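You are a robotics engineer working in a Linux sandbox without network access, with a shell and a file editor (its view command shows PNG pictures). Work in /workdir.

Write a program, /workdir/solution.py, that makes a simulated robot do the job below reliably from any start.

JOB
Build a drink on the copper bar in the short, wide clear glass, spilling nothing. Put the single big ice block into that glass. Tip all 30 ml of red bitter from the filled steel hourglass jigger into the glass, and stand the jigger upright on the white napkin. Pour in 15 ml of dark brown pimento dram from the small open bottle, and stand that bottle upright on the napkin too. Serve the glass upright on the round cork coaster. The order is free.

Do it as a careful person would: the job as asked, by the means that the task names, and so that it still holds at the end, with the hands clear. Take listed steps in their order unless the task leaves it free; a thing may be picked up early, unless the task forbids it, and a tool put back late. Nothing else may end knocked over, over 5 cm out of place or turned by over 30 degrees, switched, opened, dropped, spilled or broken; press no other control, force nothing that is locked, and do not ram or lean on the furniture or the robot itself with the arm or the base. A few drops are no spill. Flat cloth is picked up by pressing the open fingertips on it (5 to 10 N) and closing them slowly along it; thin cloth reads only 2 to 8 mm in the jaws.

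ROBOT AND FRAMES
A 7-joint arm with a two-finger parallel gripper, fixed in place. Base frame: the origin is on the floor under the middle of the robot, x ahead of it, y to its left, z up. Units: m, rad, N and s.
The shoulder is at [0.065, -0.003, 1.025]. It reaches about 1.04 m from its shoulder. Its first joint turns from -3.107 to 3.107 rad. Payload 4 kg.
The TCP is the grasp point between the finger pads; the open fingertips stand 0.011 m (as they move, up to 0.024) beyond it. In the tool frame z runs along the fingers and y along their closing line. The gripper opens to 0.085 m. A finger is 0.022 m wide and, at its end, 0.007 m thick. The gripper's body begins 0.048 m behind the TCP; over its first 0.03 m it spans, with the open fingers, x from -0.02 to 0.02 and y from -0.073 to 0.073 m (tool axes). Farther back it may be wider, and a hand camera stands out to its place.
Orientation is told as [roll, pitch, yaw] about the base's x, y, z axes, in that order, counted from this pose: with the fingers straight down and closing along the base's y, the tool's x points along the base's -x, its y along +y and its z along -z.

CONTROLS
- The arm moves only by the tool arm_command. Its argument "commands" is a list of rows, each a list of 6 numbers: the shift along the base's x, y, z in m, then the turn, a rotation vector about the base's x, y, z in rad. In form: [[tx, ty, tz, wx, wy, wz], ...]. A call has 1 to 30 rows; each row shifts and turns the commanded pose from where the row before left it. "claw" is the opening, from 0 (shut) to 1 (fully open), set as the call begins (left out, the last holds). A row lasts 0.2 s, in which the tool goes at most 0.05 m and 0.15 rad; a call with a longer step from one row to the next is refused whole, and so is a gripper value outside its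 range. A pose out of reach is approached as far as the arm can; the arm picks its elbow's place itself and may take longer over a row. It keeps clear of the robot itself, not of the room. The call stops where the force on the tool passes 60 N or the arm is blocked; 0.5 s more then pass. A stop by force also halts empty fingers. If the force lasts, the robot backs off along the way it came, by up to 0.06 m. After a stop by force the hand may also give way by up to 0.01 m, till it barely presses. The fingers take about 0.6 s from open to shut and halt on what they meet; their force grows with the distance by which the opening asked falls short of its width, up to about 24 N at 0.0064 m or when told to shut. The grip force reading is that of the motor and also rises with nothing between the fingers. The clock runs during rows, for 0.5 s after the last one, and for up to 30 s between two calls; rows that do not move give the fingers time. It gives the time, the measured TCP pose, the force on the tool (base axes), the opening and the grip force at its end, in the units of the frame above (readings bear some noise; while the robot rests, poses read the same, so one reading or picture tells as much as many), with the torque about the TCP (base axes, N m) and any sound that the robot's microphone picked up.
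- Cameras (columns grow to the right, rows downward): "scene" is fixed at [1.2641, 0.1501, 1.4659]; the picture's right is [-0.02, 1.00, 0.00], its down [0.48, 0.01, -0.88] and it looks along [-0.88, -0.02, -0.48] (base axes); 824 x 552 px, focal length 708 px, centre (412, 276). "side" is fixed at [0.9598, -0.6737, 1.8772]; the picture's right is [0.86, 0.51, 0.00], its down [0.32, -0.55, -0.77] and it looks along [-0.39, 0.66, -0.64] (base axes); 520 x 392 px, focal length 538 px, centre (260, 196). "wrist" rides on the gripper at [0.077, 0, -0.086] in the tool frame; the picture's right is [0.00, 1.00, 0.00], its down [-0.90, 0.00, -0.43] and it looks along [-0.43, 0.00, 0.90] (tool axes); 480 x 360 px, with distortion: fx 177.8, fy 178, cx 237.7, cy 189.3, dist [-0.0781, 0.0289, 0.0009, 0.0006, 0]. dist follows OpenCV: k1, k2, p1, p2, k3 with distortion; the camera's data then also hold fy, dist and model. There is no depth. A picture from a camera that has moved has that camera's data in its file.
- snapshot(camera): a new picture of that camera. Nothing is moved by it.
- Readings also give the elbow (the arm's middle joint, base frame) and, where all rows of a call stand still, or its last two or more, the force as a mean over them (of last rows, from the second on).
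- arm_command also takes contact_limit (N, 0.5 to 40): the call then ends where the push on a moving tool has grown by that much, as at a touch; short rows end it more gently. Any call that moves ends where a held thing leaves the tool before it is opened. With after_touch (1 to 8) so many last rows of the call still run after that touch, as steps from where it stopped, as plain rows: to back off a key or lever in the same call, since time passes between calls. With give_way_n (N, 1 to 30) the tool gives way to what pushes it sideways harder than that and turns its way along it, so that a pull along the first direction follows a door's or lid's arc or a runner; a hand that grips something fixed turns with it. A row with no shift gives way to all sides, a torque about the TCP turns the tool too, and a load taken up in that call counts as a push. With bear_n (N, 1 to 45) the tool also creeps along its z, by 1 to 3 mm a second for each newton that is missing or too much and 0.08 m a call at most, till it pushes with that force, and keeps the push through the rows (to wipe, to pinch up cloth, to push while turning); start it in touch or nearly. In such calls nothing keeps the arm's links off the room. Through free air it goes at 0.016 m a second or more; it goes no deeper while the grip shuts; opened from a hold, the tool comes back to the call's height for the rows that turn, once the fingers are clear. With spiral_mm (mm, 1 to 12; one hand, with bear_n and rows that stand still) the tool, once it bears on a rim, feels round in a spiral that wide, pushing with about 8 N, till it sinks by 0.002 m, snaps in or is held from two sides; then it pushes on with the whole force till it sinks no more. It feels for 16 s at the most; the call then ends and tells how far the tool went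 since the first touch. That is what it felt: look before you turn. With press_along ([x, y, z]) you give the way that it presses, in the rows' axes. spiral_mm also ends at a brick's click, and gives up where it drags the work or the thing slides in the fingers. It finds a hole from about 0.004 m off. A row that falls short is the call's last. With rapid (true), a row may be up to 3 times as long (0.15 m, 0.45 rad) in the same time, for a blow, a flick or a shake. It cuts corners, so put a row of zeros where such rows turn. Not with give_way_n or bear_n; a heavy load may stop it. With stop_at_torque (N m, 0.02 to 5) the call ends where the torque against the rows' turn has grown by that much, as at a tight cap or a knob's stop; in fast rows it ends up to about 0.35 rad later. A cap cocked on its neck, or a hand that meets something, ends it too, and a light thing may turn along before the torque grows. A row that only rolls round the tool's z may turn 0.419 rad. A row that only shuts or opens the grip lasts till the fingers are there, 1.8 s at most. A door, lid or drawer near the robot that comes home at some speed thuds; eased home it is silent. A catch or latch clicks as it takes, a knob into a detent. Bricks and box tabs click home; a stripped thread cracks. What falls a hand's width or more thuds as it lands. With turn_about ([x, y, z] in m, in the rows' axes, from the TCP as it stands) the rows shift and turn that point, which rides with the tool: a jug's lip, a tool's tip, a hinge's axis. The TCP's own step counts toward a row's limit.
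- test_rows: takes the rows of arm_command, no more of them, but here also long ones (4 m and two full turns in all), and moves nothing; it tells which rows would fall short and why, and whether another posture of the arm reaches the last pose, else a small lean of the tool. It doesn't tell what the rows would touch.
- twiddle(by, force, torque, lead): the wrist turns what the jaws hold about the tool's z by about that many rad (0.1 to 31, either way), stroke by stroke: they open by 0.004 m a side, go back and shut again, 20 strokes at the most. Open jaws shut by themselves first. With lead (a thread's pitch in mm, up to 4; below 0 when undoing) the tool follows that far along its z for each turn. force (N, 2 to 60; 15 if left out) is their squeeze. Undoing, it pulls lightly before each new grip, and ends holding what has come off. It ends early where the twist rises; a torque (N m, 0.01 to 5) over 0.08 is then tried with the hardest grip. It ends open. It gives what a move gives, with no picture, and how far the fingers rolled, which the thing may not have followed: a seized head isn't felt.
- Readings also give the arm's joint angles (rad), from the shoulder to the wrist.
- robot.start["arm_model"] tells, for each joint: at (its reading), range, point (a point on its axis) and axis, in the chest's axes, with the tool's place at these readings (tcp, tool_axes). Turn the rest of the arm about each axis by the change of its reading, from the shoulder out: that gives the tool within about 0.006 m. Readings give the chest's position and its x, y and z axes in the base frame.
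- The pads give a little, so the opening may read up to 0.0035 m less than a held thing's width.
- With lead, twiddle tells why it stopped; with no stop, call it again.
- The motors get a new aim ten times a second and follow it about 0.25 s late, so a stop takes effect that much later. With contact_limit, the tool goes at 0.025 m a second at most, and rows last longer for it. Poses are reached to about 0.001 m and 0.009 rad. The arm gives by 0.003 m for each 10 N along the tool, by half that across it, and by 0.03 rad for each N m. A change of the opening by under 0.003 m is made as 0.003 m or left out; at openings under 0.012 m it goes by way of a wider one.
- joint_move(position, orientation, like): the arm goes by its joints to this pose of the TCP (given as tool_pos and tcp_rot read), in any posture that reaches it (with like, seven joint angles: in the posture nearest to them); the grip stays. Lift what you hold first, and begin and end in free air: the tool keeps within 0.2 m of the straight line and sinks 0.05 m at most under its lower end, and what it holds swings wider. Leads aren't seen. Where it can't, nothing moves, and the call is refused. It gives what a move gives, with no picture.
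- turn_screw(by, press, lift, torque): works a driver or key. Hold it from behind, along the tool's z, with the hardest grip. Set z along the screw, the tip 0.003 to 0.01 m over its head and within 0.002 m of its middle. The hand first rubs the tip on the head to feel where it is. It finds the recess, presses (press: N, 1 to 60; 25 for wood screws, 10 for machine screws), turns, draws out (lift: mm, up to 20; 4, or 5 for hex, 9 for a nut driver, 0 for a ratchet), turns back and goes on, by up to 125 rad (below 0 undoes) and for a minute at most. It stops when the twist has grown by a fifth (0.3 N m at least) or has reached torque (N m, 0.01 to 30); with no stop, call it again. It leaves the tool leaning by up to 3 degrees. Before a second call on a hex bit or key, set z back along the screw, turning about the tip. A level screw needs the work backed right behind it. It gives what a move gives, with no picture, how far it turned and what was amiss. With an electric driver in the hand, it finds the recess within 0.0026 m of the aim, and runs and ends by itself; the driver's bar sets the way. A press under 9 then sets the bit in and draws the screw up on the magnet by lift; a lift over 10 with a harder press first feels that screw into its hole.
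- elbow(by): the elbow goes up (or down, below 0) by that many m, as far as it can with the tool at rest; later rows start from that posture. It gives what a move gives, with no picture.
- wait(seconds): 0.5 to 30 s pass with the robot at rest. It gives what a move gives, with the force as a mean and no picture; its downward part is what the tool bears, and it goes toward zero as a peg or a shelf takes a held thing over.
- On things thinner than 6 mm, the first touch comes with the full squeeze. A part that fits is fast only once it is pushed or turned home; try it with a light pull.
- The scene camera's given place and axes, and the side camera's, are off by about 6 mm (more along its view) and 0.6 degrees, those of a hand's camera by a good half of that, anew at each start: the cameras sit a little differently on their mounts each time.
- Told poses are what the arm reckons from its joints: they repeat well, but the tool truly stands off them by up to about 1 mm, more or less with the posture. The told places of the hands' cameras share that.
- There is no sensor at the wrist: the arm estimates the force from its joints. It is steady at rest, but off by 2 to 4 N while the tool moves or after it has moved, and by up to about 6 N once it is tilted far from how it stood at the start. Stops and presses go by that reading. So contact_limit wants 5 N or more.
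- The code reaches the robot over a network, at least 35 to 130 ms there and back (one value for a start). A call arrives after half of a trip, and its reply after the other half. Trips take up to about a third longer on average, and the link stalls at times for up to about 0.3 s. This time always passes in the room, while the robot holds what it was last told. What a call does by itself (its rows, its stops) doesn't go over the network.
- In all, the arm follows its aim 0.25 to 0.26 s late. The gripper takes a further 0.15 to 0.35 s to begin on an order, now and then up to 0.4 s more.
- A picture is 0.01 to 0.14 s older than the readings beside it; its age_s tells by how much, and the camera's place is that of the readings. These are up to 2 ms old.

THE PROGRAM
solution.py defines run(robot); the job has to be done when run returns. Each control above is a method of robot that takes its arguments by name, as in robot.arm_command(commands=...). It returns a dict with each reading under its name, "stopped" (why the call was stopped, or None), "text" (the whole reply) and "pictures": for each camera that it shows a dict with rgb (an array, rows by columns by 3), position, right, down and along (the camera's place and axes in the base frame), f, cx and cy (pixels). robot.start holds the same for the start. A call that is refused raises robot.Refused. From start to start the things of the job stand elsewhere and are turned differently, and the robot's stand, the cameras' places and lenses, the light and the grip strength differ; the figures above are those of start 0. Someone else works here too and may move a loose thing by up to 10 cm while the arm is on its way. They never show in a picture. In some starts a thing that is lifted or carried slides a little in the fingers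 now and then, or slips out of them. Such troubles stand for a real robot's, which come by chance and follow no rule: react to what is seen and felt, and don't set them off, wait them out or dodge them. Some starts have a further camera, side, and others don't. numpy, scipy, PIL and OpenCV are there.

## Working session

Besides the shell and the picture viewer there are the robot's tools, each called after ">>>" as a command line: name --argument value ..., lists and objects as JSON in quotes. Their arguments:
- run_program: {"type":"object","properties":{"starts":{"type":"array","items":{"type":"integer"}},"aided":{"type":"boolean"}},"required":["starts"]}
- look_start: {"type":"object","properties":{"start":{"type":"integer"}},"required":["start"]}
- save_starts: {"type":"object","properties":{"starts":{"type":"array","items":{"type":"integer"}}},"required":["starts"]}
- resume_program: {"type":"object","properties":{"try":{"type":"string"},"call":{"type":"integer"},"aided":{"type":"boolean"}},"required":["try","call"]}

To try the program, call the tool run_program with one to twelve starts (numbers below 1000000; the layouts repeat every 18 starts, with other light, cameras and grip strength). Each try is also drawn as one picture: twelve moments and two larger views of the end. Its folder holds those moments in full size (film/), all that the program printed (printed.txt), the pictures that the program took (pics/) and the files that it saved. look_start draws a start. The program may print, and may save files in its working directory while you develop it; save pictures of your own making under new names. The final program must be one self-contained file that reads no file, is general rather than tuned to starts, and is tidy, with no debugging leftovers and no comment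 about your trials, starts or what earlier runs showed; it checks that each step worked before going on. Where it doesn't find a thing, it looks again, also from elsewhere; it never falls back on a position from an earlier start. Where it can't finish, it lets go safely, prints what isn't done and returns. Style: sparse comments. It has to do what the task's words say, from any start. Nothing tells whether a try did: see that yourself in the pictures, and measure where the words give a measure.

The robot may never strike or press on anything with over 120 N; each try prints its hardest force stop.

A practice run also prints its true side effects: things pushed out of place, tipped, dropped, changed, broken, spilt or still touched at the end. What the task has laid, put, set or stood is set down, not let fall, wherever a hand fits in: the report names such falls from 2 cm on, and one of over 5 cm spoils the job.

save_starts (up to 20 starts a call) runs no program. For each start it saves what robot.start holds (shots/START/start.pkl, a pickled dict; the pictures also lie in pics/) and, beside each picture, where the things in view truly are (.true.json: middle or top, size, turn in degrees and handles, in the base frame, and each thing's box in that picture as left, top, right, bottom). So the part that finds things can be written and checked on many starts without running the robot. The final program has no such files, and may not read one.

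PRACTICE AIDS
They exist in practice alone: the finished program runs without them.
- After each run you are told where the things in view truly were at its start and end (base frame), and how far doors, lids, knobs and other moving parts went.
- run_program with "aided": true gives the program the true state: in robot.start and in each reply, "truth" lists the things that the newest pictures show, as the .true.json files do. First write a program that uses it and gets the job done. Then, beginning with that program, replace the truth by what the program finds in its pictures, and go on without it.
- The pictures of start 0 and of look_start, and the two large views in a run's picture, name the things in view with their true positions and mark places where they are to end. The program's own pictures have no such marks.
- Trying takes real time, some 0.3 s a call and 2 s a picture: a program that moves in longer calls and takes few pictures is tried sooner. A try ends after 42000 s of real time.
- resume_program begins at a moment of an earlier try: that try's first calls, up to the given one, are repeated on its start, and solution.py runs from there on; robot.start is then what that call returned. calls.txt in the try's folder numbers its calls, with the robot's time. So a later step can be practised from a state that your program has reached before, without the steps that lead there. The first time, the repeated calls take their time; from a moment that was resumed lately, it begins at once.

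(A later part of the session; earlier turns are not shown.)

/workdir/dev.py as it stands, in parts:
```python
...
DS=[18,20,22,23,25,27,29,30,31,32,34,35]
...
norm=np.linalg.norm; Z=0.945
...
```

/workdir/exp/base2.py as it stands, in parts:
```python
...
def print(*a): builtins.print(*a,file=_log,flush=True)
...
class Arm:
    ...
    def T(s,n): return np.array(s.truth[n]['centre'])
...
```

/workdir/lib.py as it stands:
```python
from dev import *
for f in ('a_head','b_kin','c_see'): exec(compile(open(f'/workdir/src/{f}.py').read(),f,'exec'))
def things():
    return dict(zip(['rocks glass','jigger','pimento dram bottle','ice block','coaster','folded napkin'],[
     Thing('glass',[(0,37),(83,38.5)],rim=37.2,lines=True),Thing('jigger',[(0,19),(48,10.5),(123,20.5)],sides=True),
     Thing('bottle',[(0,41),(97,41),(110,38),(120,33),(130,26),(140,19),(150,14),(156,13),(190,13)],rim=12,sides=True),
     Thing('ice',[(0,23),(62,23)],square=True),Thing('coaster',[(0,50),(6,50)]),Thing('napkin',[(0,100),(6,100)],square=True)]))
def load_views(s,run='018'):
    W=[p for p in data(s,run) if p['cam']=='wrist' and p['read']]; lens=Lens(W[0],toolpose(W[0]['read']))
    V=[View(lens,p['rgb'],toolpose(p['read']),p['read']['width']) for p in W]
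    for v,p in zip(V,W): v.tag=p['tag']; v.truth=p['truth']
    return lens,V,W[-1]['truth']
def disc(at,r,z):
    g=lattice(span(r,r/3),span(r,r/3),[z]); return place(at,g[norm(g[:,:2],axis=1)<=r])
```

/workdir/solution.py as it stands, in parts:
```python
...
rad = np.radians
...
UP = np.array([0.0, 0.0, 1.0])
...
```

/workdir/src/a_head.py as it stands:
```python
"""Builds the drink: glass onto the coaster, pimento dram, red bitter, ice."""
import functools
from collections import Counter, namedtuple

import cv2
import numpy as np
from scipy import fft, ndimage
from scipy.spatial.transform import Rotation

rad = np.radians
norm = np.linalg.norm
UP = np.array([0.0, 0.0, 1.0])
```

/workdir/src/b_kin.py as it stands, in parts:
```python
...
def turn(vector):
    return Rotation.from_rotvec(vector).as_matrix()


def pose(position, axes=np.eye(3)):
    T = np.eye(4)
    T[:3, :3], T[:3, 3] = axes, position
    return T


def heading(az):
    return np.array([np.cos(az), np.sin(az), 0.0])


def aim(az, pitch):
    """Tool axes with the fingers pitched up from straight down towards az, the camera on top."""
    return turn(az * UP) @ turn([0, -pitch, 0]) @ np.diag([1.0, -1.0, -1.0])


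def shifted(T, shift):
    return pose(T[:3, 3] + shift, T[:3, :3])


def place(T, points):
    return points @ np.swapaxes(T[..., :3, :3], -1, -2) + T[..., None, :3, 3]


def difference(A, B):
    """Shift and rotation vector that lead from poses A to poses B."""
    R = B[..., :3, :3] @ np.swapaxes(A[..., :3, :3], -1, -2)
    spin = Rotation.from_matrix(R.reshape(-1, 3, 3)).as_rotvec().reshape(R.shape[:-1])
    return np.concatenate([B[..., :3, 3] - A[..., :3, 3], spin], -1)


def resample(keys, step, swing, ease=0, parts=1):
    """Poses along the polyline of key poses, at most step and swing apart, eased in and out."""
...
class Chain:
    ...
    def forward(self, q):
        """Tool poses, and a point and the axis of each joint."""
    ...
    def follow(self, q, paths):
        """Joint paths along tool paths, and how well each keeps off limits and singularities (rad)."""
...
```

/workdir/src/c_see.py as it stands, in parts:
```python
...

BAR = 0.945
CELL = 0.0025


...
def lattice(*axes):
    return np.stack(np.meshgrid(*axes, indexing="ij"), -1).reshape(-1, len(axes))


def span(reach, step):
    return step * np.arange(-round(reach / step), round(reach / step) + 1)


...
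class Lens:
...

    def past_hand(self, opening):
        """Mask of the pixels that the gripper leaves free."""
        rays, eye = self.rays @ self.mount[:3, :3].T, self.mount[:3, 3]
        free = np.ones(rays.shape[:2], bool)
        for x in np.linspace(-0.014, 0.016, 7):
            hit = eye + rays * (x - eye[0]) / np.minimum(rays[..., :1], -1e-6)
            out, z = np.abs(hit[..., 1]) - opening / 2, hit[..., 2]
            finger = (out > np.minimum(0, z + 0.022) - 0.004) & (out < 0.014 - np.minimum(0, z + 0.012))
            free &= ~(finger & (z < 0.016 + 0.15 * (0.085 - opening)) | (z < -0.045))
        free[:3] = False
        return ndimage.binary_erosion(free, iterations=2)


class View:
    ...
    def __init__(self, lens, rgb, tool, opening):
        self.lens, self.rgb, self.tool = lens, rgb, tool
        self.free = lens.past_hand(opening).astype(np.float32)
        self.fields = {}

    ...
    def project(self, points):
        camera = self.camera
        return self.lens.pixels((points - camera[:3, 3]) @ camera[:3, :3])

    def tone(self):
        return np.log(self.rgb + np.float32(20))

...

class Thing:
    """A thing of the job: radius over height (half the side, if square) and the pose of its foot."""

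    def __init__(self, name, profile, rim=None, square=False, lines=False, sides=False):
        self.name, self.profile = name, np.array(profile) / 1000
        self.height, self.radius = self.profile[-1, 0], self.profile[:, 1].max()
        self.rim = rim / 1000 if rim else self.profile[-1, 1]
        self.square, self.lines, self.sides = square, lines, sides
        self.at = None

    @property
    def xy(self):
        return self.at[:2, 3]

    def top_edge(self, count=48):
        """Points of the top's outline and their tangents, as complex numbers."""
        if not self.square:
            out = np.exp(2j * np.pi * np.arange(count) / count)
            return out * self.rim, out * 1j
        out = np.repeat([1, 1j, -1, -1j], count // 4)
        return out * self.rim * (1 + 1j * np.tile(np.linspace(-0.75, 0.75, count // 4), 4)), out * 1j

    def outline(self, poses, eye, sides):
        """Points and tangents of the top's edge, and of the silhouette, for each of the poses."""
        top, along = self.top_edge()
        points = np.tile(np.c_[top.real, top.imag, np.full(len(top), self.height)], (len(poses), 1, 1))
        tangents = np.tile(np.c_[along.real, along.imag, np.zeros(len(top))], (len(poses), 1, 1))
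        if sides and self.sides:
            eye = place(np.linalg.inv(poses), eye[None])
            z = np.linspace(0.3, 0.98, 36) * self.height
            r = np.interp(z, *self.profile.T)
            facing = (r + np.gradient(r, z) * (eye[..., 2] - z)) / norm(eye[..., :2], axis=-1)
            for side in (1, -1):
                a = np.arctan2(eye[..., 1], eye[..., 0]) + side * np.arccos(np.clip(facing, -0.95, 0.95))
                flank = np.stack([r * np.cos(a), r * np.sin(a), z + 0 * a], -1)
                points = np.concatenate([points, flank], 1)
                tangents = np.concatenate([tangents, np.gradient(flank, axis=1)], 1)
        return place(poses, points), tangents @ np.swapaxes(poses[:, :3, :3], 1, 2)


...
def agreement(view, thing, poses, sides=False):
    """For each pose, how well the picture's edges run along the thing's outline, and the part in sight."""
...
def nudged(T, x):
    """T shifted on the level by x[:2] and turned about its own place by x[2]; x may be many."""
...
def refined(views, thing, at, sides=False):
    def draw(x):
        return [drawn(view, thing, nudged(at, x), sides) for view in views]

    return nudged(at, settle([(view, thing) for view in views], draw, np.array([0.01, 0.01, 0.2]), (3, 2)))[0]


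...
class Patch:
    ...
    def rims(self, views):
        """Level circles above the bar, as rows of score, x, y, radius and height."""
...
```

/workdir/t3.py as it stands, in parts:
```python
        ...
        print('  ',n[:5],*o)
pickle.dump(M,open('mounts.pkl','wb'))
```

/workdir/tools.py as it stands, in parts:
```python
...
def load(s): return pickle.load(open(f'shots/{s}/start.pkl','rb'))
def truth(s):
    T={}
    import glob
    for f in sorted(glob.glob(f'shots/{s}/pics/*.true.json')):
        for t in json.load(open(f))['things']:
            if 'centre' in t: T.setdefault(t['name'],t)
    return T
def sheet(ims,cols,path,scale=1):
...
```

View /workdir/start0/pics/000_scene.png

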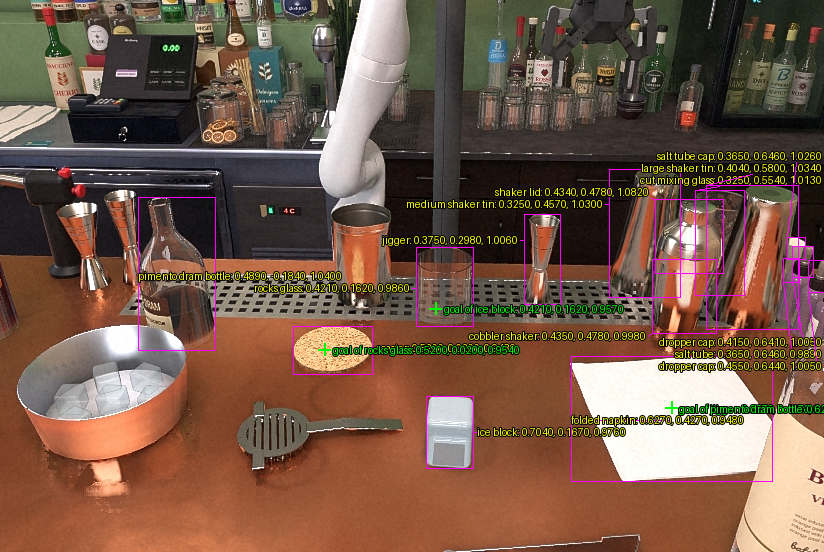

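```bash
cd /workdir && cat > t5.py <<'E'
from lib import *
M=pickle.load(open('mounts.pkl','rb')); R={}; ims=[]
for s in DS:
    lens,V,tr=load_views(s); lens.mount=M[s]; TH=things()
    for v in V[36:]:
        n=v.tag; th=TH[n]; c=np.array(v.truth[n]['centre']); at=pose(np.r_[c[:2],BAR],turn(rad(v.truth[n]['yaw'])*UP))
        X=lattice(span(.12,.002),span(.12,.002),[0]); t0=time.time()
        sc,seen=agreement(v,th,nudged(at,X),True); d=norm(X,axis=1); k=np.argmax(np.where(d<.006,sc,-1))
        r=refined([v],th,nudged(at,X[k])[0],True)
        R.setdefault(n,[]).append('%.2f/%.2f(%.1f) %s'%(sc[k],sc[d>.012].max(),seen[k],np.round((r[:2,3]-c[:2])*1e3,1)))
        if n=='jigger':
            u=v.project(place(at,np.array([[0,0,.11]])))[0].astype(int); ims.append(v.rgb[max(0,u[1]-60):u[1]+60,u[0]-60:u[0]+60])
    for v in V[:36]:
        pass
for n in R: print(n,*R[n],sep='\n  ')
print(time.time()-t0)
sheet(ims,6,'v/a.png',2)
E
python t5.py; cat runs/017_start*/log.txt | grep -E "^(grip|30|64|84|back|settled|stop) " | cut -c1-110 | head -90
```

```text
pimento dram bottle
  0.61/0.40(1.0) [-0.2  0.1]
  0.58/0.52(1.0) [ 0.2 -0.3]
  0.54/0.44(1.0) [1.3 0.2]
  0.58/0.35(1.0) [-0.4 -0.5]
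  0.53/0.40(1.0) [-1.1 -1.4]
  0.68/0.41(1.0) [-0.1  0. ]
  0.58/0.38(1.0) [-1.8 -0.2]
  0.55/0.35(1.0) [-3.3  2. ]
  0.60/0.43(1.0) [0.3 0.8]
  0.54/0.34(1.0) [-0.6  0.5]
  0.57/0.35(1.0) [-0.7 -1.4]
  0.61/0.33(1.0) [-0.6  0.3]
coaster
  0.85/0.41(1.0) [-0.3  0.3]
  0.87/0.41(1.0) [0.8 0.5]
  0.85/0.42(1.0) [1.8 1.3]
  0.88/0.30(1.0) [-0.  -0.1]
  0.85/0.46(1.0) [-0.4 -0.7]
  0.86/0.39(1.0) [-0.2 -0.4]
  0.84/0.27(1.0) [-1.6 -0.9]
  0.87/0.27(1.0) [-1.9  0.1]
  0.82/0.36(1.0) [-0.2  0.1]
  0.80/0.40(1.0) [-0.  -0.4]
  0.89/0.42(1.0) [-0.3 -0.4]
  0.86/0.35(1.0) [-0.5 -0.5]
ice block
  0.89/0.50(1.0) [-0.6  0. ]
  0.86/0.60(1.0) [1.6 0.3]
  0.91/0.48(1.0) [1.5 0.4]
  0.88/0.43(1.0) [ 1.1 -0.9]
  0.91/0.47(1.0) [ 0.5 -0.7]
  0.85/0.47(1.0) [ 0.5 -0.2]
  0.86/0.59(1.0) [-0.3 -1.2]
  0.87/0.40(1.0) [-1.2 -0.4]
  0.88/0.59(1.0) [0.3 0. ]
  0.88/0.59(1.0) [-0.  -0.6]
  0.87/0.60(1.0) [ 0.7 -0.5]
  0.85/0.57(1.0) [ 1.2 -1.3]
rocks glass
  0.49/0.86(1.0) [-0.9 -0.4]
  0.60/0.55(1.0) [0.  0.8]
  0.56/0.73(1.0) [0.4 1.2]
  0.65/0.61(1.0) [-0.1 -0.3]
  0.48/0.25(1.0) [-0.9 -1.1]
  0.60/0.32(1.0) [ 0.3 -0.4]
  0.49/0.84(1.0) [-1.1 -1.9]
  0.52/0.67(1.0) [-2.1 -0.9]
  0.55/0.29(1.0) [-1.4 -0.3]
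  0.52/0.76(1.0) [-0.5 -0.6]
  0.59/0.84(1.0) [-0.5 -0.4]
  0.49/0.37(1.0) [-0.5 -1. ]
jigger
  0.48/0.41(1.0) [-1.6 -1.7]
  0.48/0.42(1.0) [-1.8  0.5]
  0.34/0.57(1.0) [-0.7  1.2]
  0.52/0.41(1.0) [-2.  -0.9]
  0.40/0.53(1.0) [-2.  -2.5]
  0.53/0.43(1.0) [-1.  -1.5]
  0.53/0.46(1.0) [-3.1 -1.7]
  0.49/0.50(1.0) [-3.4 -1.6]
  0.53/0.60(1.0) [-1.7 -1.9]
  0.40/0.51(1.0) [-2.5 -2.2]
  0.47/0.43(1.0) [-1.5 -1.6]
  0.50/0.62(1.0) [-1.3 -1.8]
0.28452277183532715
stop 0.25
grip 0.0752 28.9
grip 46.3 74 [26.9  0.1 -2.1] 0 0.0792 [-0.98 -1.6  -2.36] 1.0 None
30 49.5 85 [26.7 -0.6 -2. ] 30 0.0792 [-0.96 -1.58 -2.33] 1.0 None
64 52.3 96 [26.2  0.  -1.8] 64 0.0792 [-1.22 -1.78 -2.45] 1.0 None
84 55.0 225 [26.6 -1.  -1.7] 84 0.0792 [-1.03 -1.58 -2.25] 0.74 None
back 58.5 582 [26.8 -0.6 -1.6] 64 0.0792 [-0.95 -1.5  -2.16] 1.0 None
settled 60.3 588 [26.9 -0.5 -1.4] 64 0.0792 [-1.08 -1.64 -2.3 ] 1.0 None
stop 0.45
grip 0.0752 44.3
grip 37.0 76 [26.3 -0.1 -2.6] 0 0.0792 [-0.89 -1.56 -2.37] 1.0 None
30 40.2 86 [ 0.2 -0.3  3.9] 29 0.0775 [-0.87 -1.51 -2.3 ] 1.0 None
64 43.2 99 [0.1 0.2 3.5] 62 0.0775 [-0.98 -1.56 -2.29] 1.0 None
84 46.0 208 [ 0.2 -0.2  4.1] 83 0.0775 [-0.84 -1.4  -2.13] 0.67 None
back 73.7 2273 [ 0.1 -0.3  3.9] 62 0.0775 [-0.78 -1.44 -2.14] 1.0 None
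settled 75.7 2339 [ 0.2 -0.6  4. ] 62 0.0775 [-1.18 -1.88 -2.6 ] 1.0 None
stop 0.65
grip 0.0753 28.5
grip 35.4 74 [26.9 -1.  -1.7] 0 0.0792 [-0.41 -0.98 -1.72] 1.0 None
30 38.4 84 [26.4 -0.6 -1.6] 30 0.0792 [-0.5  -1.08 -1.81] 1.0 None
64 41.1 96 [28.1 -0.2 -1.3] 64 0.0792 [-0.74 -1.27 -1.93] 1.0 None
84 43.7 227 [27.2  0.1 -2. ] 84 0.0792 [-0.87 -1.44 -2.16] 0.67 None
back 91.9 3427 [27.3 -0.2 -2.3] 64 0.0792 [-1.22 -2.41 -3.24] 1.0 None
settled 93.7 3451 [27.4 -0.3 -2. ] 64 0.0792 [-1.1  -2.23 -3.04] 1.0 None
stop 0.85
grip 0.0751 22.4
grip 45.2 87 [26.6  0.  -1.8] 0 0.0792 [-0.8  -1.58 -2.55] 1.0 None
30 48.3 95 [25.2 -0.2 -0.4] 30 0.0785 [-0.97 -1.74 -2.74] 1.0 None
64 51.2 105 [25.4 -0.4 -0.9] 64 0.0785 [-0.85 -1.54 -2.41] 1.0 None
84 53.8 261 [25.7 -0.2 -0.2] 84 0.0785 [-1.02 -1.71 -2.58] 0.71 None
back 85.8 3303 [26.  -0.2 -0.1] 64 0.0785 [-1.62 -3.3  -4.37] 1.0 None
settled 87.6 3338 [25.9 -0.4 -0. ] 64 0.0785 [-1.44 -3.   -4.02] 1.0 None
stop 1.05
grip 0.0752 36.4
grip 32.7 61 [26.5 -0.5 -2.2] 0 0.0792 [-0.82 -1.53 -2.45] 1.0 None
30 35.8 69 [26.4 -0.7 -2.1] 30 0.0792 [-0.95 -1.67 -2.58] 1.0 None
64 38.4 81 [26.9 -0.6 -2.1] 64 0.0792 [-1.03 -1.7  -2.55] 1.0 None
84 40.9 197 [26.5 -1.2 -1.9] 84 0.0792 [-0.98 -1.62 -2.45] 0.68 None
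back 76.8 3016 [26.8 -0.1 -1.8] 64 0.0792 [-1.62 -3.21 -4.23] 1.0 None
settled 78.5 3037 [26.7 -0.1 -1.6] 64 0.0792 [-1.66 -2.45 -3.18] 1.0 None
stop 1.25
grip 0.0752 26.6
grip 32.6 70 [27.   0.3 -2.5] 0 0.0792 [-0.72 -1.46 -2.36] 1.0 None
30 35.6 77 [27.6 -0.  -2.2] 30 0.0792 [-0.81 -1.56 -2.45] 1.0 None
64 38.2 88 [27.8 -0.1 -2.1] 64 0.0792 [-1.02 -1.71 -2.59] 1.0 None
84 40.8 288 [27.5 -0.5 -2.6] 84 0.0792 [-0.58 -1.23 -2.11] 0.68 None
back 92.8 1878 [27.4  0.2 -2.3] 64 0.0792 [-0.93 -1.62 -2.49] 1.0 None
settled 94.5 1885 [27.   0.4 -1.9] 64 0.0792 [-1.07 -1.76 -2.64] 1.0 None
stop 0.25
grip 0.0753 34.5
grip 37.0 68 [26.3 -0.2 -4.9] 0 0.0792 [-0.77 -1.37 -2.19] 1.0 None
30 40.0 76 [26.7  0.  -4.8] 30 0.0792 [-0.78 -1.37 -2.18] 1.0 None
64 42.9 91 [27.9 -0.1 -5.1] 64 0.0792 [-1.03 -1.55 -2.27] 0.99 None
84 45.5 166 [27.4  0.  -4.9] 84 0.0792 [-0.78 -1.34 -2.2 ] 0.47 None
back 67.6 1701 [27.6  0.4 -5.1] 64 0.0792 [-0.88 -1.4  -2.12] 0.99 None
settled 69.4 1709 [27.6 -0.3 -4.8] 64 0.0792 [-0.95 -1.47 -2.19] 0.99 None
stop 0.45
grip 0.0752 22.6
grip 33.8 69 [26.7  0.1 -5.3] 0 0.0792 [-0.97 -1.62 -2.51] 1.0 None
30 36.8 78 [27.   0.5 -5.4] 30 0.0792 [-0.91 -1.56 -2.42] 1.0 None
64 39.6 88 [27.3  0.7 -5.3] 64 0.0792 [-1.   -1.58 -2.35] 0.99 None
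84 42.0 211 [27.   0.5 -5.3] 84 0.0792 [-1.14 -1.77 -2.65] 0.44 None
back 55.4 1812 [27.1  0.1 -5.5] 64 0.0792 [-1.91 -3.55 -4.53] 0.98 None
settled 57.1 1869 [27.2 -0.3 -5.2] 64 0.0792 [-1.61 -3.12 -4.07] 0.98 None
stop 0.65
grip 0.0752 22.6
grip 37.2 80 [27.   0.2 -5.4] 0 0.0792 [-1.03 -1.63 -2.33] 1.0 None
30 40.3 89 [27.6 -0.  -5.5] 30 0.0792 [-1.2  -1.78 -2.48] 1.0 None
64 43.1 99 [27.2 -0.3 -4.5] 64 0.0792 [-1.52 -2.04 -2.69] 1.0 None
84 45.8 269 [27.  -0.3 -4.9] 84 0.0792 [-0.99 -1.54 -2.29] 0.5 None
back 83.4 3304 [27.2  0.3 -5.8] 64 0.0792 [-1.42 -2.3  -3.08] 1.0 None
settled 85.2 3330 [27.2 -0.1 -5.6] 64 0.0792 [-1.32 -2.06 -2.78] 1.0 None
stop 0.85
grip 0.0752 24.4
grip 34.7 74 [27.1  1.5 -4.5] 0 0.0788 [-1.63 -2.81 -3.5 ] 1.0 None
30 37.8 85 [26.9  0.6 -5.2] 30 0.0788 [-1.54 -2.74 -3.5 ] 1.0 None
64 40.7 98 [25.8  0.8 -4.8] 64 0.0788 [-0.14 -0.57 -1.  ] 1.0 None
84 43.4 241 [25.7 -0.4 -3.3] 84 0.0785 [-0.25 -1.08 -1.81] 0.5 None
back 96.9 3462 [25.9  0.5 -2.8] 64 0.0785 [-0.62 -1.62 -2.31] 0.99 None
settled 98.7 3468 [27.1  0.8 -3. ] 64 0.0785 [-0.53 -1.52 -2.21] 1.0 None
stop 1.05
grip 0.0752 43.7
grip 33.9 72 [26.5  0.6 -5.4] 0 0.0787 [-0.8  -1.55 -2.48] 1.0 None
30 37.0 83 [26.4  0.7 -5.5] 30 0.0787 [-0.7  -1.45 -2.36] 1.0 None
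64 39.8 91 [26.5  0.4 -5.5] 64 0.0787 [-0.99 -1.66 -2.49] 0.98 None
84 42.3 169 [26.4  0.9 -5.7] 84 0.0787 [-0.64 -1.36 -2.32] 0.45 None
back 78.1 3170 [26.6  0.5 -5.7] 64 0.0787 [-1.78 -3.69 -4.96] 0.97 None
settled 79.9 3206 [26.4  1.5 -5.3] 64 0.0787 [-1.52 -3.17 -4.23] 0.99 None
stop 1.25
grip 0.0751 35.5
```

View /workdir/v/a.png

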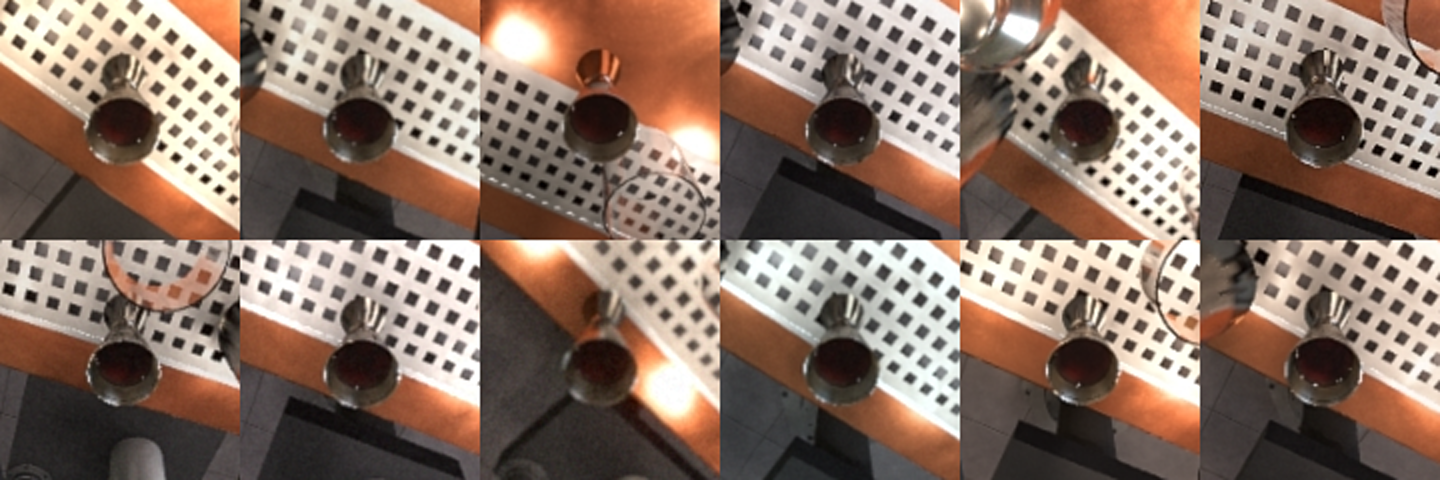

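```bash
cd /workdir && cat > src/d_plan.py <<'E'
# ---------------------------------------------------------------- planning

OPEN = 0.085
CARRY = 0.045
CLEAR = 0.225
COLUMN = [0.06, 0.0, 0.06, 1.1]

# A leg's keys are tool poses. The hand has to keep off its posts, the load (spheres) off load_posts.
Leg = namedtuple("Leg", "keys opening posts load load_posts", defaults=(None, None))
Route = namedtuple("Route", "cost hold legs first last")


def outward(point):
    return np.arctan2(point[1] - COLUMN[1], point[0] - COLUMN[0])


@functools.lru_cache(None)
def hand_spheres(opening):
    """The gripper, its cameras and the wrist in the tool frame, as rows of x, y, z and radius."""
    y, ahead = opening / 2, 0.013 * (1 - (opening / OPEN) ** 2)
    side = np.array([(x, y + 0.004, z + ahead, 0.007) for x in (-0.005, 0.005) for z in (0.005, -0.008, -0.021)] + [
        (0, y + 0.008, ahead - 0.04, 0.016), (0, 0.035 + 0.48 * y, -0.065, 0.018), (0, 0.033 + 0.45 * y, -0.09, 0.018),
        (0, 0.014, -0.07, 0.022), (-0.043, 0.008, -0.095, 0.018), (-0.043, 0.008, -0.112, 0.018),
        (0.065, 0.028, -0.155, 0.02)])
    middle = [(0.082, 0, -0.097, 0.019), (0.06, 0, -0.11, 0.018), (0.065, 0, -0.155, 0.02), (0, 0, -0.11, 0.038)]
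    wrist = [(0, 0, z, 0.046) for z in (-0.16, -0.2, -0.24, -0.28, -0.32)]
    return np.concatenate([side, side * [1, -1, 1, 1], middle, wrist])


def load_spheres(thing, hold, sag=0.025):
    """A held thing in the tool frame, with room below it in case it slides."""
    profile, around = thing.girth, np.exp(2j * np.pi * np.arange(8) / 8)
    rows = [(c.real, c.imag, z, 0.007) for z in (0.007 - sag, 0.007, thing.height - 0.007)
            for c in around * (np.interp(z, *profile.T) - 0.006)]
    heights = np.arange(profile[0, 1], thing.height - profile[-1, 1], 0.025)
    rows = np.array(rows + [(0, 0, z, np.interp(z, *profile.T)) for z in heights])
    return np.c_[place(np.linalg.inv(hold), rows[:, :3]), rows[:, 3]]


def gaps(centres, radii, posts):
    """Distance from sets of spheres to each upright cylinder, given as a row of x, y, radius and top."""
    centres, posts = centres.astype(np.float32)[..., None], posts.astype(np.float32)
    side = np.sqrt((centres[..., 0, :] - posts[:, 0]) ** 2 + (centres[..., 1, :] - posts[:, 1]) ** 2) - posts[:, 2]
    over = centres[..., 2, :] - posts[:, 3]
    apart = np.sqrt(np.maximum(side, 0) ** 2 + np.maximum(over, 0) ** 2) + np.minimum(np.maximum(side, over), 0)
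    return (apart - np.float32(radii).reshape(-1, 1)).min(-2)


def hand_gap(path, opening, posts):
    hand = hand_spheres(round(opening, 3))
    centres = place(path, hand[:, :3])
    return min(gaps(centres, hand[:, 3], posts).min(), 2 * ((centres[..., 2] - hand[:, 3]).min() - BAR))


def risk(clearance):
    return np.where(clearance > 0.001, np.exp(-np.maximum(clearance, 0) / 0.01), np.inf)


def leg_risk(legs):
    total = 0
    for leg in legs:
        path = np.concatenate([leg.keys[:1], resample(leg.keys, 0.015, 0.1)])
        clearance = hand_gap(path, leg.opening, leg.posts)
        if leg.load is not None and clearance > 0:
            apart = gaps(place(path, leg.load[:, :3]), leg.load[:, 3], leg.load_posts)
            touching = np.maximum(0, 0.006 - apart[0])
            clearance = min(clearance, (apart + touching).min())
        total += float(risk(clearance))
        if np.isinf(total):
            break
    return total


def safest(options, count):
    """The best few of (cost, legs), with their risk added to the cost."""
    best = []
    for cost, legs in sorted(options, key=first):
        if len(best) == count and cost >= best[-1][0]:
            break
        best = sorted(best + [(cost + leg_risk(legs), legs)], key=first)[:count]
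    return [option for option in best if np.isfinite(option[0])]


def clutter_posts(rims):
    """Cylinders round what the rims belong to; a small rim high over a wide one is a bottle's cap."""
    posts = []
    bodies = rims[(rims[:, 0] > 0.16) & (rims[:, 3] > 0.025) & (rims[:, 4] < 0.2), 1:3]
    for score, x, y, radius, height in rims:
        if score > 0.2 or height > 0.22 and radius < 0.025 and (norm(bodies - [x, y], axis=1) < 0.012).any():
            posts.append([x, y, max(radius + 0.002, 0.044 * (height > 0.15)), BAR + height + (0.05 if height > 0.22 else 0.005)])
    return np.array(posts).reshape(-1, 4)


def ways_up(T, opening):
    """Key poses that lift the empty hand clear of everything on the bar, with their costs."""
    hand, out, ways = hand_spheres(round(opening, 3)), outward(T[:2, 3]), []
    for cost, lean, pull in ((0, 0, 0), (0.03, 22, 0), (0.05, 0, 0.08), (0.06, 22, 0.08)):
        top = pose(T[:3, 3] - pull * heading(out), turn(rad(lean) * heading(out - np.pi / 2)) @ T[:3, :3])
        rise = max(0.02, BAR + CLEAR - (place(top, hand[:, :3])[:, 2] - hand[:, 3]).min())
        ways.append((cost, [T, shifted(T, 0.02 * UP), shifted(top, rise * UP)]))
    return ways


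def pouring(thing, hold, glass, az, roll, tilt):
    """Tool pose with the thing tilted towards az, rolled about its axis, and its lip nearing the glass."""
    height, lip = thing.profile[-1]
    upto = min(tilt, np.pi / 2)
    back = thing.spout.back + max(0, thing.spout.stay - height * np.sin(upto) - lip * np.cos(upto))
    z = np.linspace(0, height, 60)
    r = np.interp(z, *thing.profile.T) - lip
    ahead = (z - height) * np.sin(tilt) + r * np.cos(tilt) - back
    above = (z - height) * np.cos(tilt) - r * np.sin(tilt)
    over_rim = glass.at[2, 3] + glass.height + 0.007 - above - 3 * np.maximum(0, -glass.radius - 0.007 - ahead)
    level = max(over_rim.max(), BAR + CARRY - above.min())
    axes = turn(az * UP) @ turn([0, tilt, 0])
    return pose(np.r_[glass.xy, level] - heading(az) * back - axes @ [lip, 0, height], axes @ turn(roll * UP)) @ hold


class Planner:
    """Chooses among ways of moving by their clearance and by the arm's freedom along them."""

    def __init__(self, chain, things):
        self.chain, self.things = chain, things
        self.clutter = np.zeros((0, 4))

    def posts(self, *spare):
        standing = [thing for thing in self.things if thing not in spare and thing.at is not None]
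        return np.concatenate([self.clutter, [COLUMN]] + [thing.posts(thing.at) for thing in standing])

    def forearm_gap(self, Q):
        points = self.chain.forward(Q.reshape(-1, 7))[1]
        centres = np.stack([points[:, 5] + part * (points[:, 3] - points[:, 5]) for part in (0.17, 0.34)], 1)
        return gaps(centres, 0.05, self.posts()).reshape(Q.shape[:-2] + (-1,)).min(-1)

    def joint_gap(self, a, b, opening):
        Q = np.linspace(a, b, 25)
        return min(hand_gap(self.chain.forward(Q)[0], opening, self.posts()), self.forearm_gap(Q))

    def followed(self, trials):
        """Of routes with further legs, those that the arm can follow, the best first."""
        if not trials:
            return []
        paths = [resample([key for leg in legs for key in leg.keys], 0.04, 0.15) for _, legs in trials]
        Q, freedom = self.chain.follow(np.array([route.last for route, _ in trials]), paths)
        extra = np.where(freedom > 0.03, 0.6 * np.exp(-np.abs(freedom) / 0.07), np.inf) + risk(self.forearm_gap(Q))
        return sorted([route._replace(cost=route.cost + more, legs=route.legs + legs, last=q[-1])
                       for (route, legs), more, q in zip(trials, extra, Q) if np.isfinite(more)], key=first)

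    def begun(self, errands, hold):
        """Routes through the errands, given as (cost, legs), from each posture that serves."""
        if not errands:
            return []
        index, postures = self.chain.postures([legs[0].keys[0] for _, legs in errands])
        return self.followed([(Route(errands[i][0], hold, [], q, q), errands[i][1]) for i, q in zip(index, postures)])

    def carry(self, thing, hold, start, goal):
        """The best way to take an upright thing between two tool poses: low, and round things if it can."""
        def raised(T, height):
            return shifted(T, max(0, BAR + height - (T @ np.linalg.inv(hold))[2, 3]) * UP)

        load, posts, options = load_spheres(thing, hold), self.posts(thing), []
        near = gaps(place(start, load[:, :3]), load[:, 3], posts)
        away = np.r_[start[:2, 3] - posts[near.argmin(), :2], 0]
        loose = shifted(start, 0.008 * UP + away / norm(away) * np.clip(0.012 - near.min(), 0, 0.012))
        aside = np.cross(UP, goal[:3, 3] - start[:3, 3])
        halfway = resample([start, goal], 9, 9, parts=2)[0]
        for lift, then in ((CARRY, CARRY), (CARRY, 0.125), (0.125, 0.125), (CARRY, 0.185), (0.185, 0.185), (0.24, 0.24)):
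            for bulge in span(0.15, 0.05):
                middle = raised(shifted(halfway, bulge * aside / (norm(aside) + 1e-6)), then)
                for last in {CARRY, then}:
                    keys = [start, loose, raised(loose, lift), middle, raised(goal, last), goal]
                    options.append((0.5 * (lift + last) + then + 0.3 * abs(bulge), [Leg(keys, thing.grip.width, posts, load, posts)]))
        return safest(options, 1)

    def onward(self, thing, routes, stages):
        """The best of the routes after all stages; a stage lists errands for a hold, and the thing is carried to them."""
        known = {}
        for breadth in (5, 16):
            reached = varied(routes, 2 * breadth)
            for stage in stages:
                trials = []
                for route in reached:
                    tool, key = route.legs[-1].keys[-1], (stage, route.hold.tobytes())
                    if key not in known:
                        known[key] = varied(self.begun(stage(route.hold), route.hold), 999, 1)
                    ways = [difference(tool, errand.legs[0].keys[0]) for errand in known[key]]
                    costs = [errand.cost + 0.05 * norm(way[3:]) + 0.1 * norm(way[:3]) for errand, way in zip(known[key], ways)]
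                    for i in np.argsort(costs)[:breadth]:
                        legs = known[key][i].legs
                        trip = (tool.tobytes(), legs[0].keys[0].tobytes())
                        if trip not in known:
                            known[trip] = self.carry(thing, route.hold, tool, legs[0].keys[0])
                        trials += [(route._replace(cost=route.cost + costs[i] + cost), carry + legs) for cost, carry in known[trip]]
                reached = varied(self.followed(trials), 2 * breadth)
            if reached:
                return reached[0]
        return None

    def pick_up(self, thing, stages):
        """A route from high up: a leg down to the thing, one that puts the fingers round it, and the stages."""
        grip, routes, posts, others = thing.grip, [], self.posts(), self.posts(thing)
        for cost, hold in thing.holds():
            errands = []
            for yaw in thing.yaws(thing.at):
                grasp = nudged(thing.at, [0, 0, yaw])[0] @ hold
                before = shifted(grasp, -grip.reach * grasp[:3, 2])
                errands += safest([(cost + more, [Leg(keys[::-1], grip.opening, posts), Leg([before, grasp], grip.opening, others)])
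                                   for more, keys in ways_up(before, grip.opening)], 4)
            routes += [route._replace(cost=route.cost + 0.3 * (route.first[5] < 0)) for route in self.begun(errands, hold)]
        return self.onward(thing, sorted(routes, key=first), stages)

    def standing(self, thing, spots):
        """A stage that stands the thing on one of the spots, given as (cost, foot), and lifts the hand off."""
        def errands(hold):
            grip, others, found = thing.grip, self.posts(thing), []
            for cost, foot in spots:
                for yaw in thing.yaws(pose(foot), 12):
                    goal = pose(foot, turn(yaw * UP)) @ hold
                    back = shifted(goal, -grip.reach * goal[:3, 2])
                    down = Leg([shifted(goal, (CARRY - 0.006) * UP), goal], grip.release, others, load_spheres(thing, hold), others)
                    posts = np.concatenate([others, thing.posts(pose(foot))])
                    cost_down = cost + leg_risk([down, Leg([goal, back], grip.release, others)])
                    ups = [(cost_down + more, [Leg(keys, grip.release, posts)]) for more, keys in ways_up(back, grip.release)]
                    found += [(total, [down] + up) for total, up in safest(ups, 2 * np.isfinite(cost_down))]
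            return found

        return errands

    def tipping(self, thing, glass):
        """A stage that tilts the thing over the glass and back."""
        def errands(hold):
            posts, far, load, found = self.posts(thing), self.posts(thing, glass), load_spheres(thing, hold), []
            for cost, roll in thing.spout.rolls:
                for hand in outward(glass.xy) + rad(span(120, 15)):
                    keys = [pouring(thing, hold, glass, hand - rad(roll), rad(roll), tilt)
                            for tilt in rad(np.linspace(0, thing.spout.most, 8))]
                    found += [(total, [leg._replace(keys=keys + keys[-2::-1])])
                              for total, (leg,) in safest([(cost, [Leg(keys, thing.grip.width, posts, load, far)])], 1)]
            return found

        return errands

    def sinking(self, thing, glass):
        """A stage that lifts the thing over the glass, lowers it to the floor and draws the fingers out."""
        def errands(hold):
            grip, posts, far, found = thing.grip, self.posts(thing), self.posts(thing, glass), []
            for yaw in outward(glass.xy) + rad(span(165, 30)):
                goal = pose(glass.at[:3, 3] + GLASS_FLOOR * UP, turn(yaw * UP)) @ hold
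                over = shifted(goal, (glass.height - GLASS_FLOOR + 0.032) * UP)
                out = shifted(goal, 0.045 * UP)
                up = safest([(more, [Leg(keys, grip.release, posts)]) for more, keys in ways_up(out, grip.release)[::3]], 2)
                for side in rad(span(150, 60)):
                    beside = shifted(over, 0.09 * heading(side))
                    low = shifted(beside, (BAR + CARRY - glass.at[2, 3] - glass.height - 0.032) * UP)
                    legs = [Leg([low, beside, over], grip.width, posts, load_spheres(thing, hold), posts),
                            Leg([over, goal], grip.release, far)]
                    cost = leg_risk(legs)
                    found += [(cost + more, legs + leg) for more, leg in up if np.isfinite(cost)]
            return found

        return errands


def varied(routes, count, each=2):
    """The first routes, with only a few for any one pair of poses at which their last legs begin and end."""
    seen, kept = Counter(), []
    for route in routes:
        key = route.legs[-1].keys[0].tobytes() + route.legs[-1].keys[-1].tobytes() + route.legs[0].keys[-1].tobytes()
        seen[key] += 1
        if seen[key] <= each and len(kept) < count:
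            kept.append(route)
    return kept


E
python - <<'E'
import re
p='/workdir/src/c_see.py'; s=open(p).read()
a=s.index('class Thing:'); b=s.index('    def top_edge')
s=s[:a]+'''class Thing:
    """A thing of the job: radius over height (half the side, if square) and the pose of its foot."""

    def __init__(self, name, profile, least, rim=None, square=False, lines=False, sides=False, grip=None, spout=None):
        self.name, self.profile, self.least = name, np.array(profile) / 1000, least
        self.height, self.radius = self.profile[-1, 0], self.profile[:, 1].max()
        self.girth = self.profile * [1, 1.35 if square else 1]
        self.rim = rim / 1000 if rim else self.profile[-1, 1]
        self.square, self.lines, self.sides, self.grip, self.spout = square, lines, sides, grip, spout
        self.at = None

    @property
    def xy(self):
        return self.at[:2, 3]

    def posts(self, at):
        """Upright cylinders that enclose it at a pose, as rows of x, y, radius and top."""
        z, r = self.girth.T
        return np.c_[np.tile(at[:2, 3], (len(z) - 1, 1)), np.maximum(r[1:], r[:-1]), z[1:] + at[2, 3]]

    def holds(self):
        """Tool poses in its own frame by which it can be held, with their costs."""
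        return [(cost, pose([-self.grip.back, 0, self.grip.height], aim(0, rad(pitch)))) for cost, pitch in self.grip.pitches]

    def yaws(self, at, count=24):
        """Turns about its axis after which it can be held in the same way, the hand not facing the robot."""
        count = 4 if self.square else count
        yaws = 2 * np.pi * np.arange(count) / count
        facing = np.cos(yaws + np.arctan2(at[1, 0], at[0, 0]) - outward(at[:2, 3]))
        return yaws[facing > (-0.55 if self.grip.pitches[0][1] > 30 else -2)]

'''+s[b:]
s=s.replace("BAR = 0.945\nCELL","BAR = 0.945\nGLASS_FLOOR = 0.012\nCELL")
s=s.replace('''    def past_hand(self, opening):''','''    @functools.lru_cache(8)
    def past_hand(self, opening):''').replace("lens.past_hand(opening).astype","lens.past_hand(round(opening, 3)).astype")
s=s.replace('''    def tone(self):''','''    def hide(self, thing, at):
        """Leaves out the pixels that a thing covers."""
        around = np.exp(2j * np.pi * np.arange(24) / 24)
        rings = [self.project(place(at, np.c_[around.real * (r + 0.003), around.imag * (r + 0.003), np.full(24, z)]))
                 for z, r in thing.girth]
        for pair in zip(rings, rings[1:]):
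            cv2.fillConvexPoly(self.free, cv2.convexHull(np.clip(np.concatenate(pair), -2000, 2000).astype(np.int32)), 0)
        self.fields = {}

    def tone(self):''')
open(p,'w').write(s)
p='/workdir/src/a_head.py'; s=open(p).read()
s=s.replace("import functools\n","import functools\nimport operator\n").replace("norm = np.linalg.norm\n","norm = np.linalg.norm\nfirst = operator.itemgetter(0)\n")
open(p,'w').write(s)
E
python - <<'E'
import pickle,numpy as np
C=pickle.load(open('/workdir/clutter.pkl','rb')); print(type(C),len(C))
for k,v in (C.items() if isinstance(C,dict) else enumerate(C)): print(k,v)
E
```

```text
<class 'list'> 17
0 ('red bitter bottle cap', array([ 0.49 , -0.45 ,  1.235]), [0.032, 0.032, 0.019], [1.226, 1.245], 102.0)
1 ('bar torch', array([ 0.315, -0.441,  1.025]), [0.112, 0.064, 0.16], [0.945, 1.105], 90.0)
2 ('wide jigger', array([ 0.356, -0.361,  1.005]), [0.055, 0.054, 0.12], [0.945, 1.065], 90.0)
3 ('tall jigger', array([ 0.342, -0.303,  1.013]), [0.043, 0.042, 0.136], [0.945, 1.081], 90.0)
4 ('ice cube', array([ 0.609, -0.234,  0.962]), [0.027, 0.027, 0.027], [0.949, 0.976], -153.0)
5 ('ice cube', array([ 0.609, -0.187,  0.962]), [0.027, 0.027, 0.027], [0.949, 0.976], 158.0)
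6 ('ice cube', array([ 0.65 , -0.163,  0.962]), [0.027, 0.027, 0.027], [0.949, 0.976], 87.0)
7 ('cocktail strainer', array([0.68 , 0.029, 0.952]), [0.177, 0.106, 0.015], [0.945, 0.96], 102.0)
8 ('mixing tin', array([0.378, 0.046, 1.009]), [0.082, 0.08, 0.128], [0.945, 1.073], 90.0)
9 ('medium shaker tin', array([0.325, 0.456, 1.03 ]), [0.088, 0.086, 0.17], [0.945, 1.115], 90.0)
10 ('shaker lid', array([0.434, 0.477, 1.082]), [0.082, 0.082, 0.077], [1.043, 1.121], 90.0)
11 ('cobbler shaker', array([0.435, 0.477, 0.998]), [0.077, 0.075, 0.106], [0.945, 1.051], 90.0)
12 ('cut mixing glass', array([0.325, 0.553, 1.013]), [0.074, 0.072, 0.135], [0.945, 1.08], 90.0)
13 ('large shaker tin', array([0.403, 0.579, 1.034]), [0.092, 0.09, 0.178], [0.945, 1.123], 90.0)
14 ('dropper cap', array([0.415, 0.64 , 1.005]), [0.022, 0.022, 0.097], [0.956, 1.053], 90.0)
15 ('salt tube cap', array([0.365, 0.646, 1.026]), [0.029, 0.029, 0.02], [1.016, 1.036], 90.0)
16 ('salt tube', array([0.365, 0.646, 0.989]), [0.024, 0.024, 0.088], [0.945, 1.033], 90.0)
```

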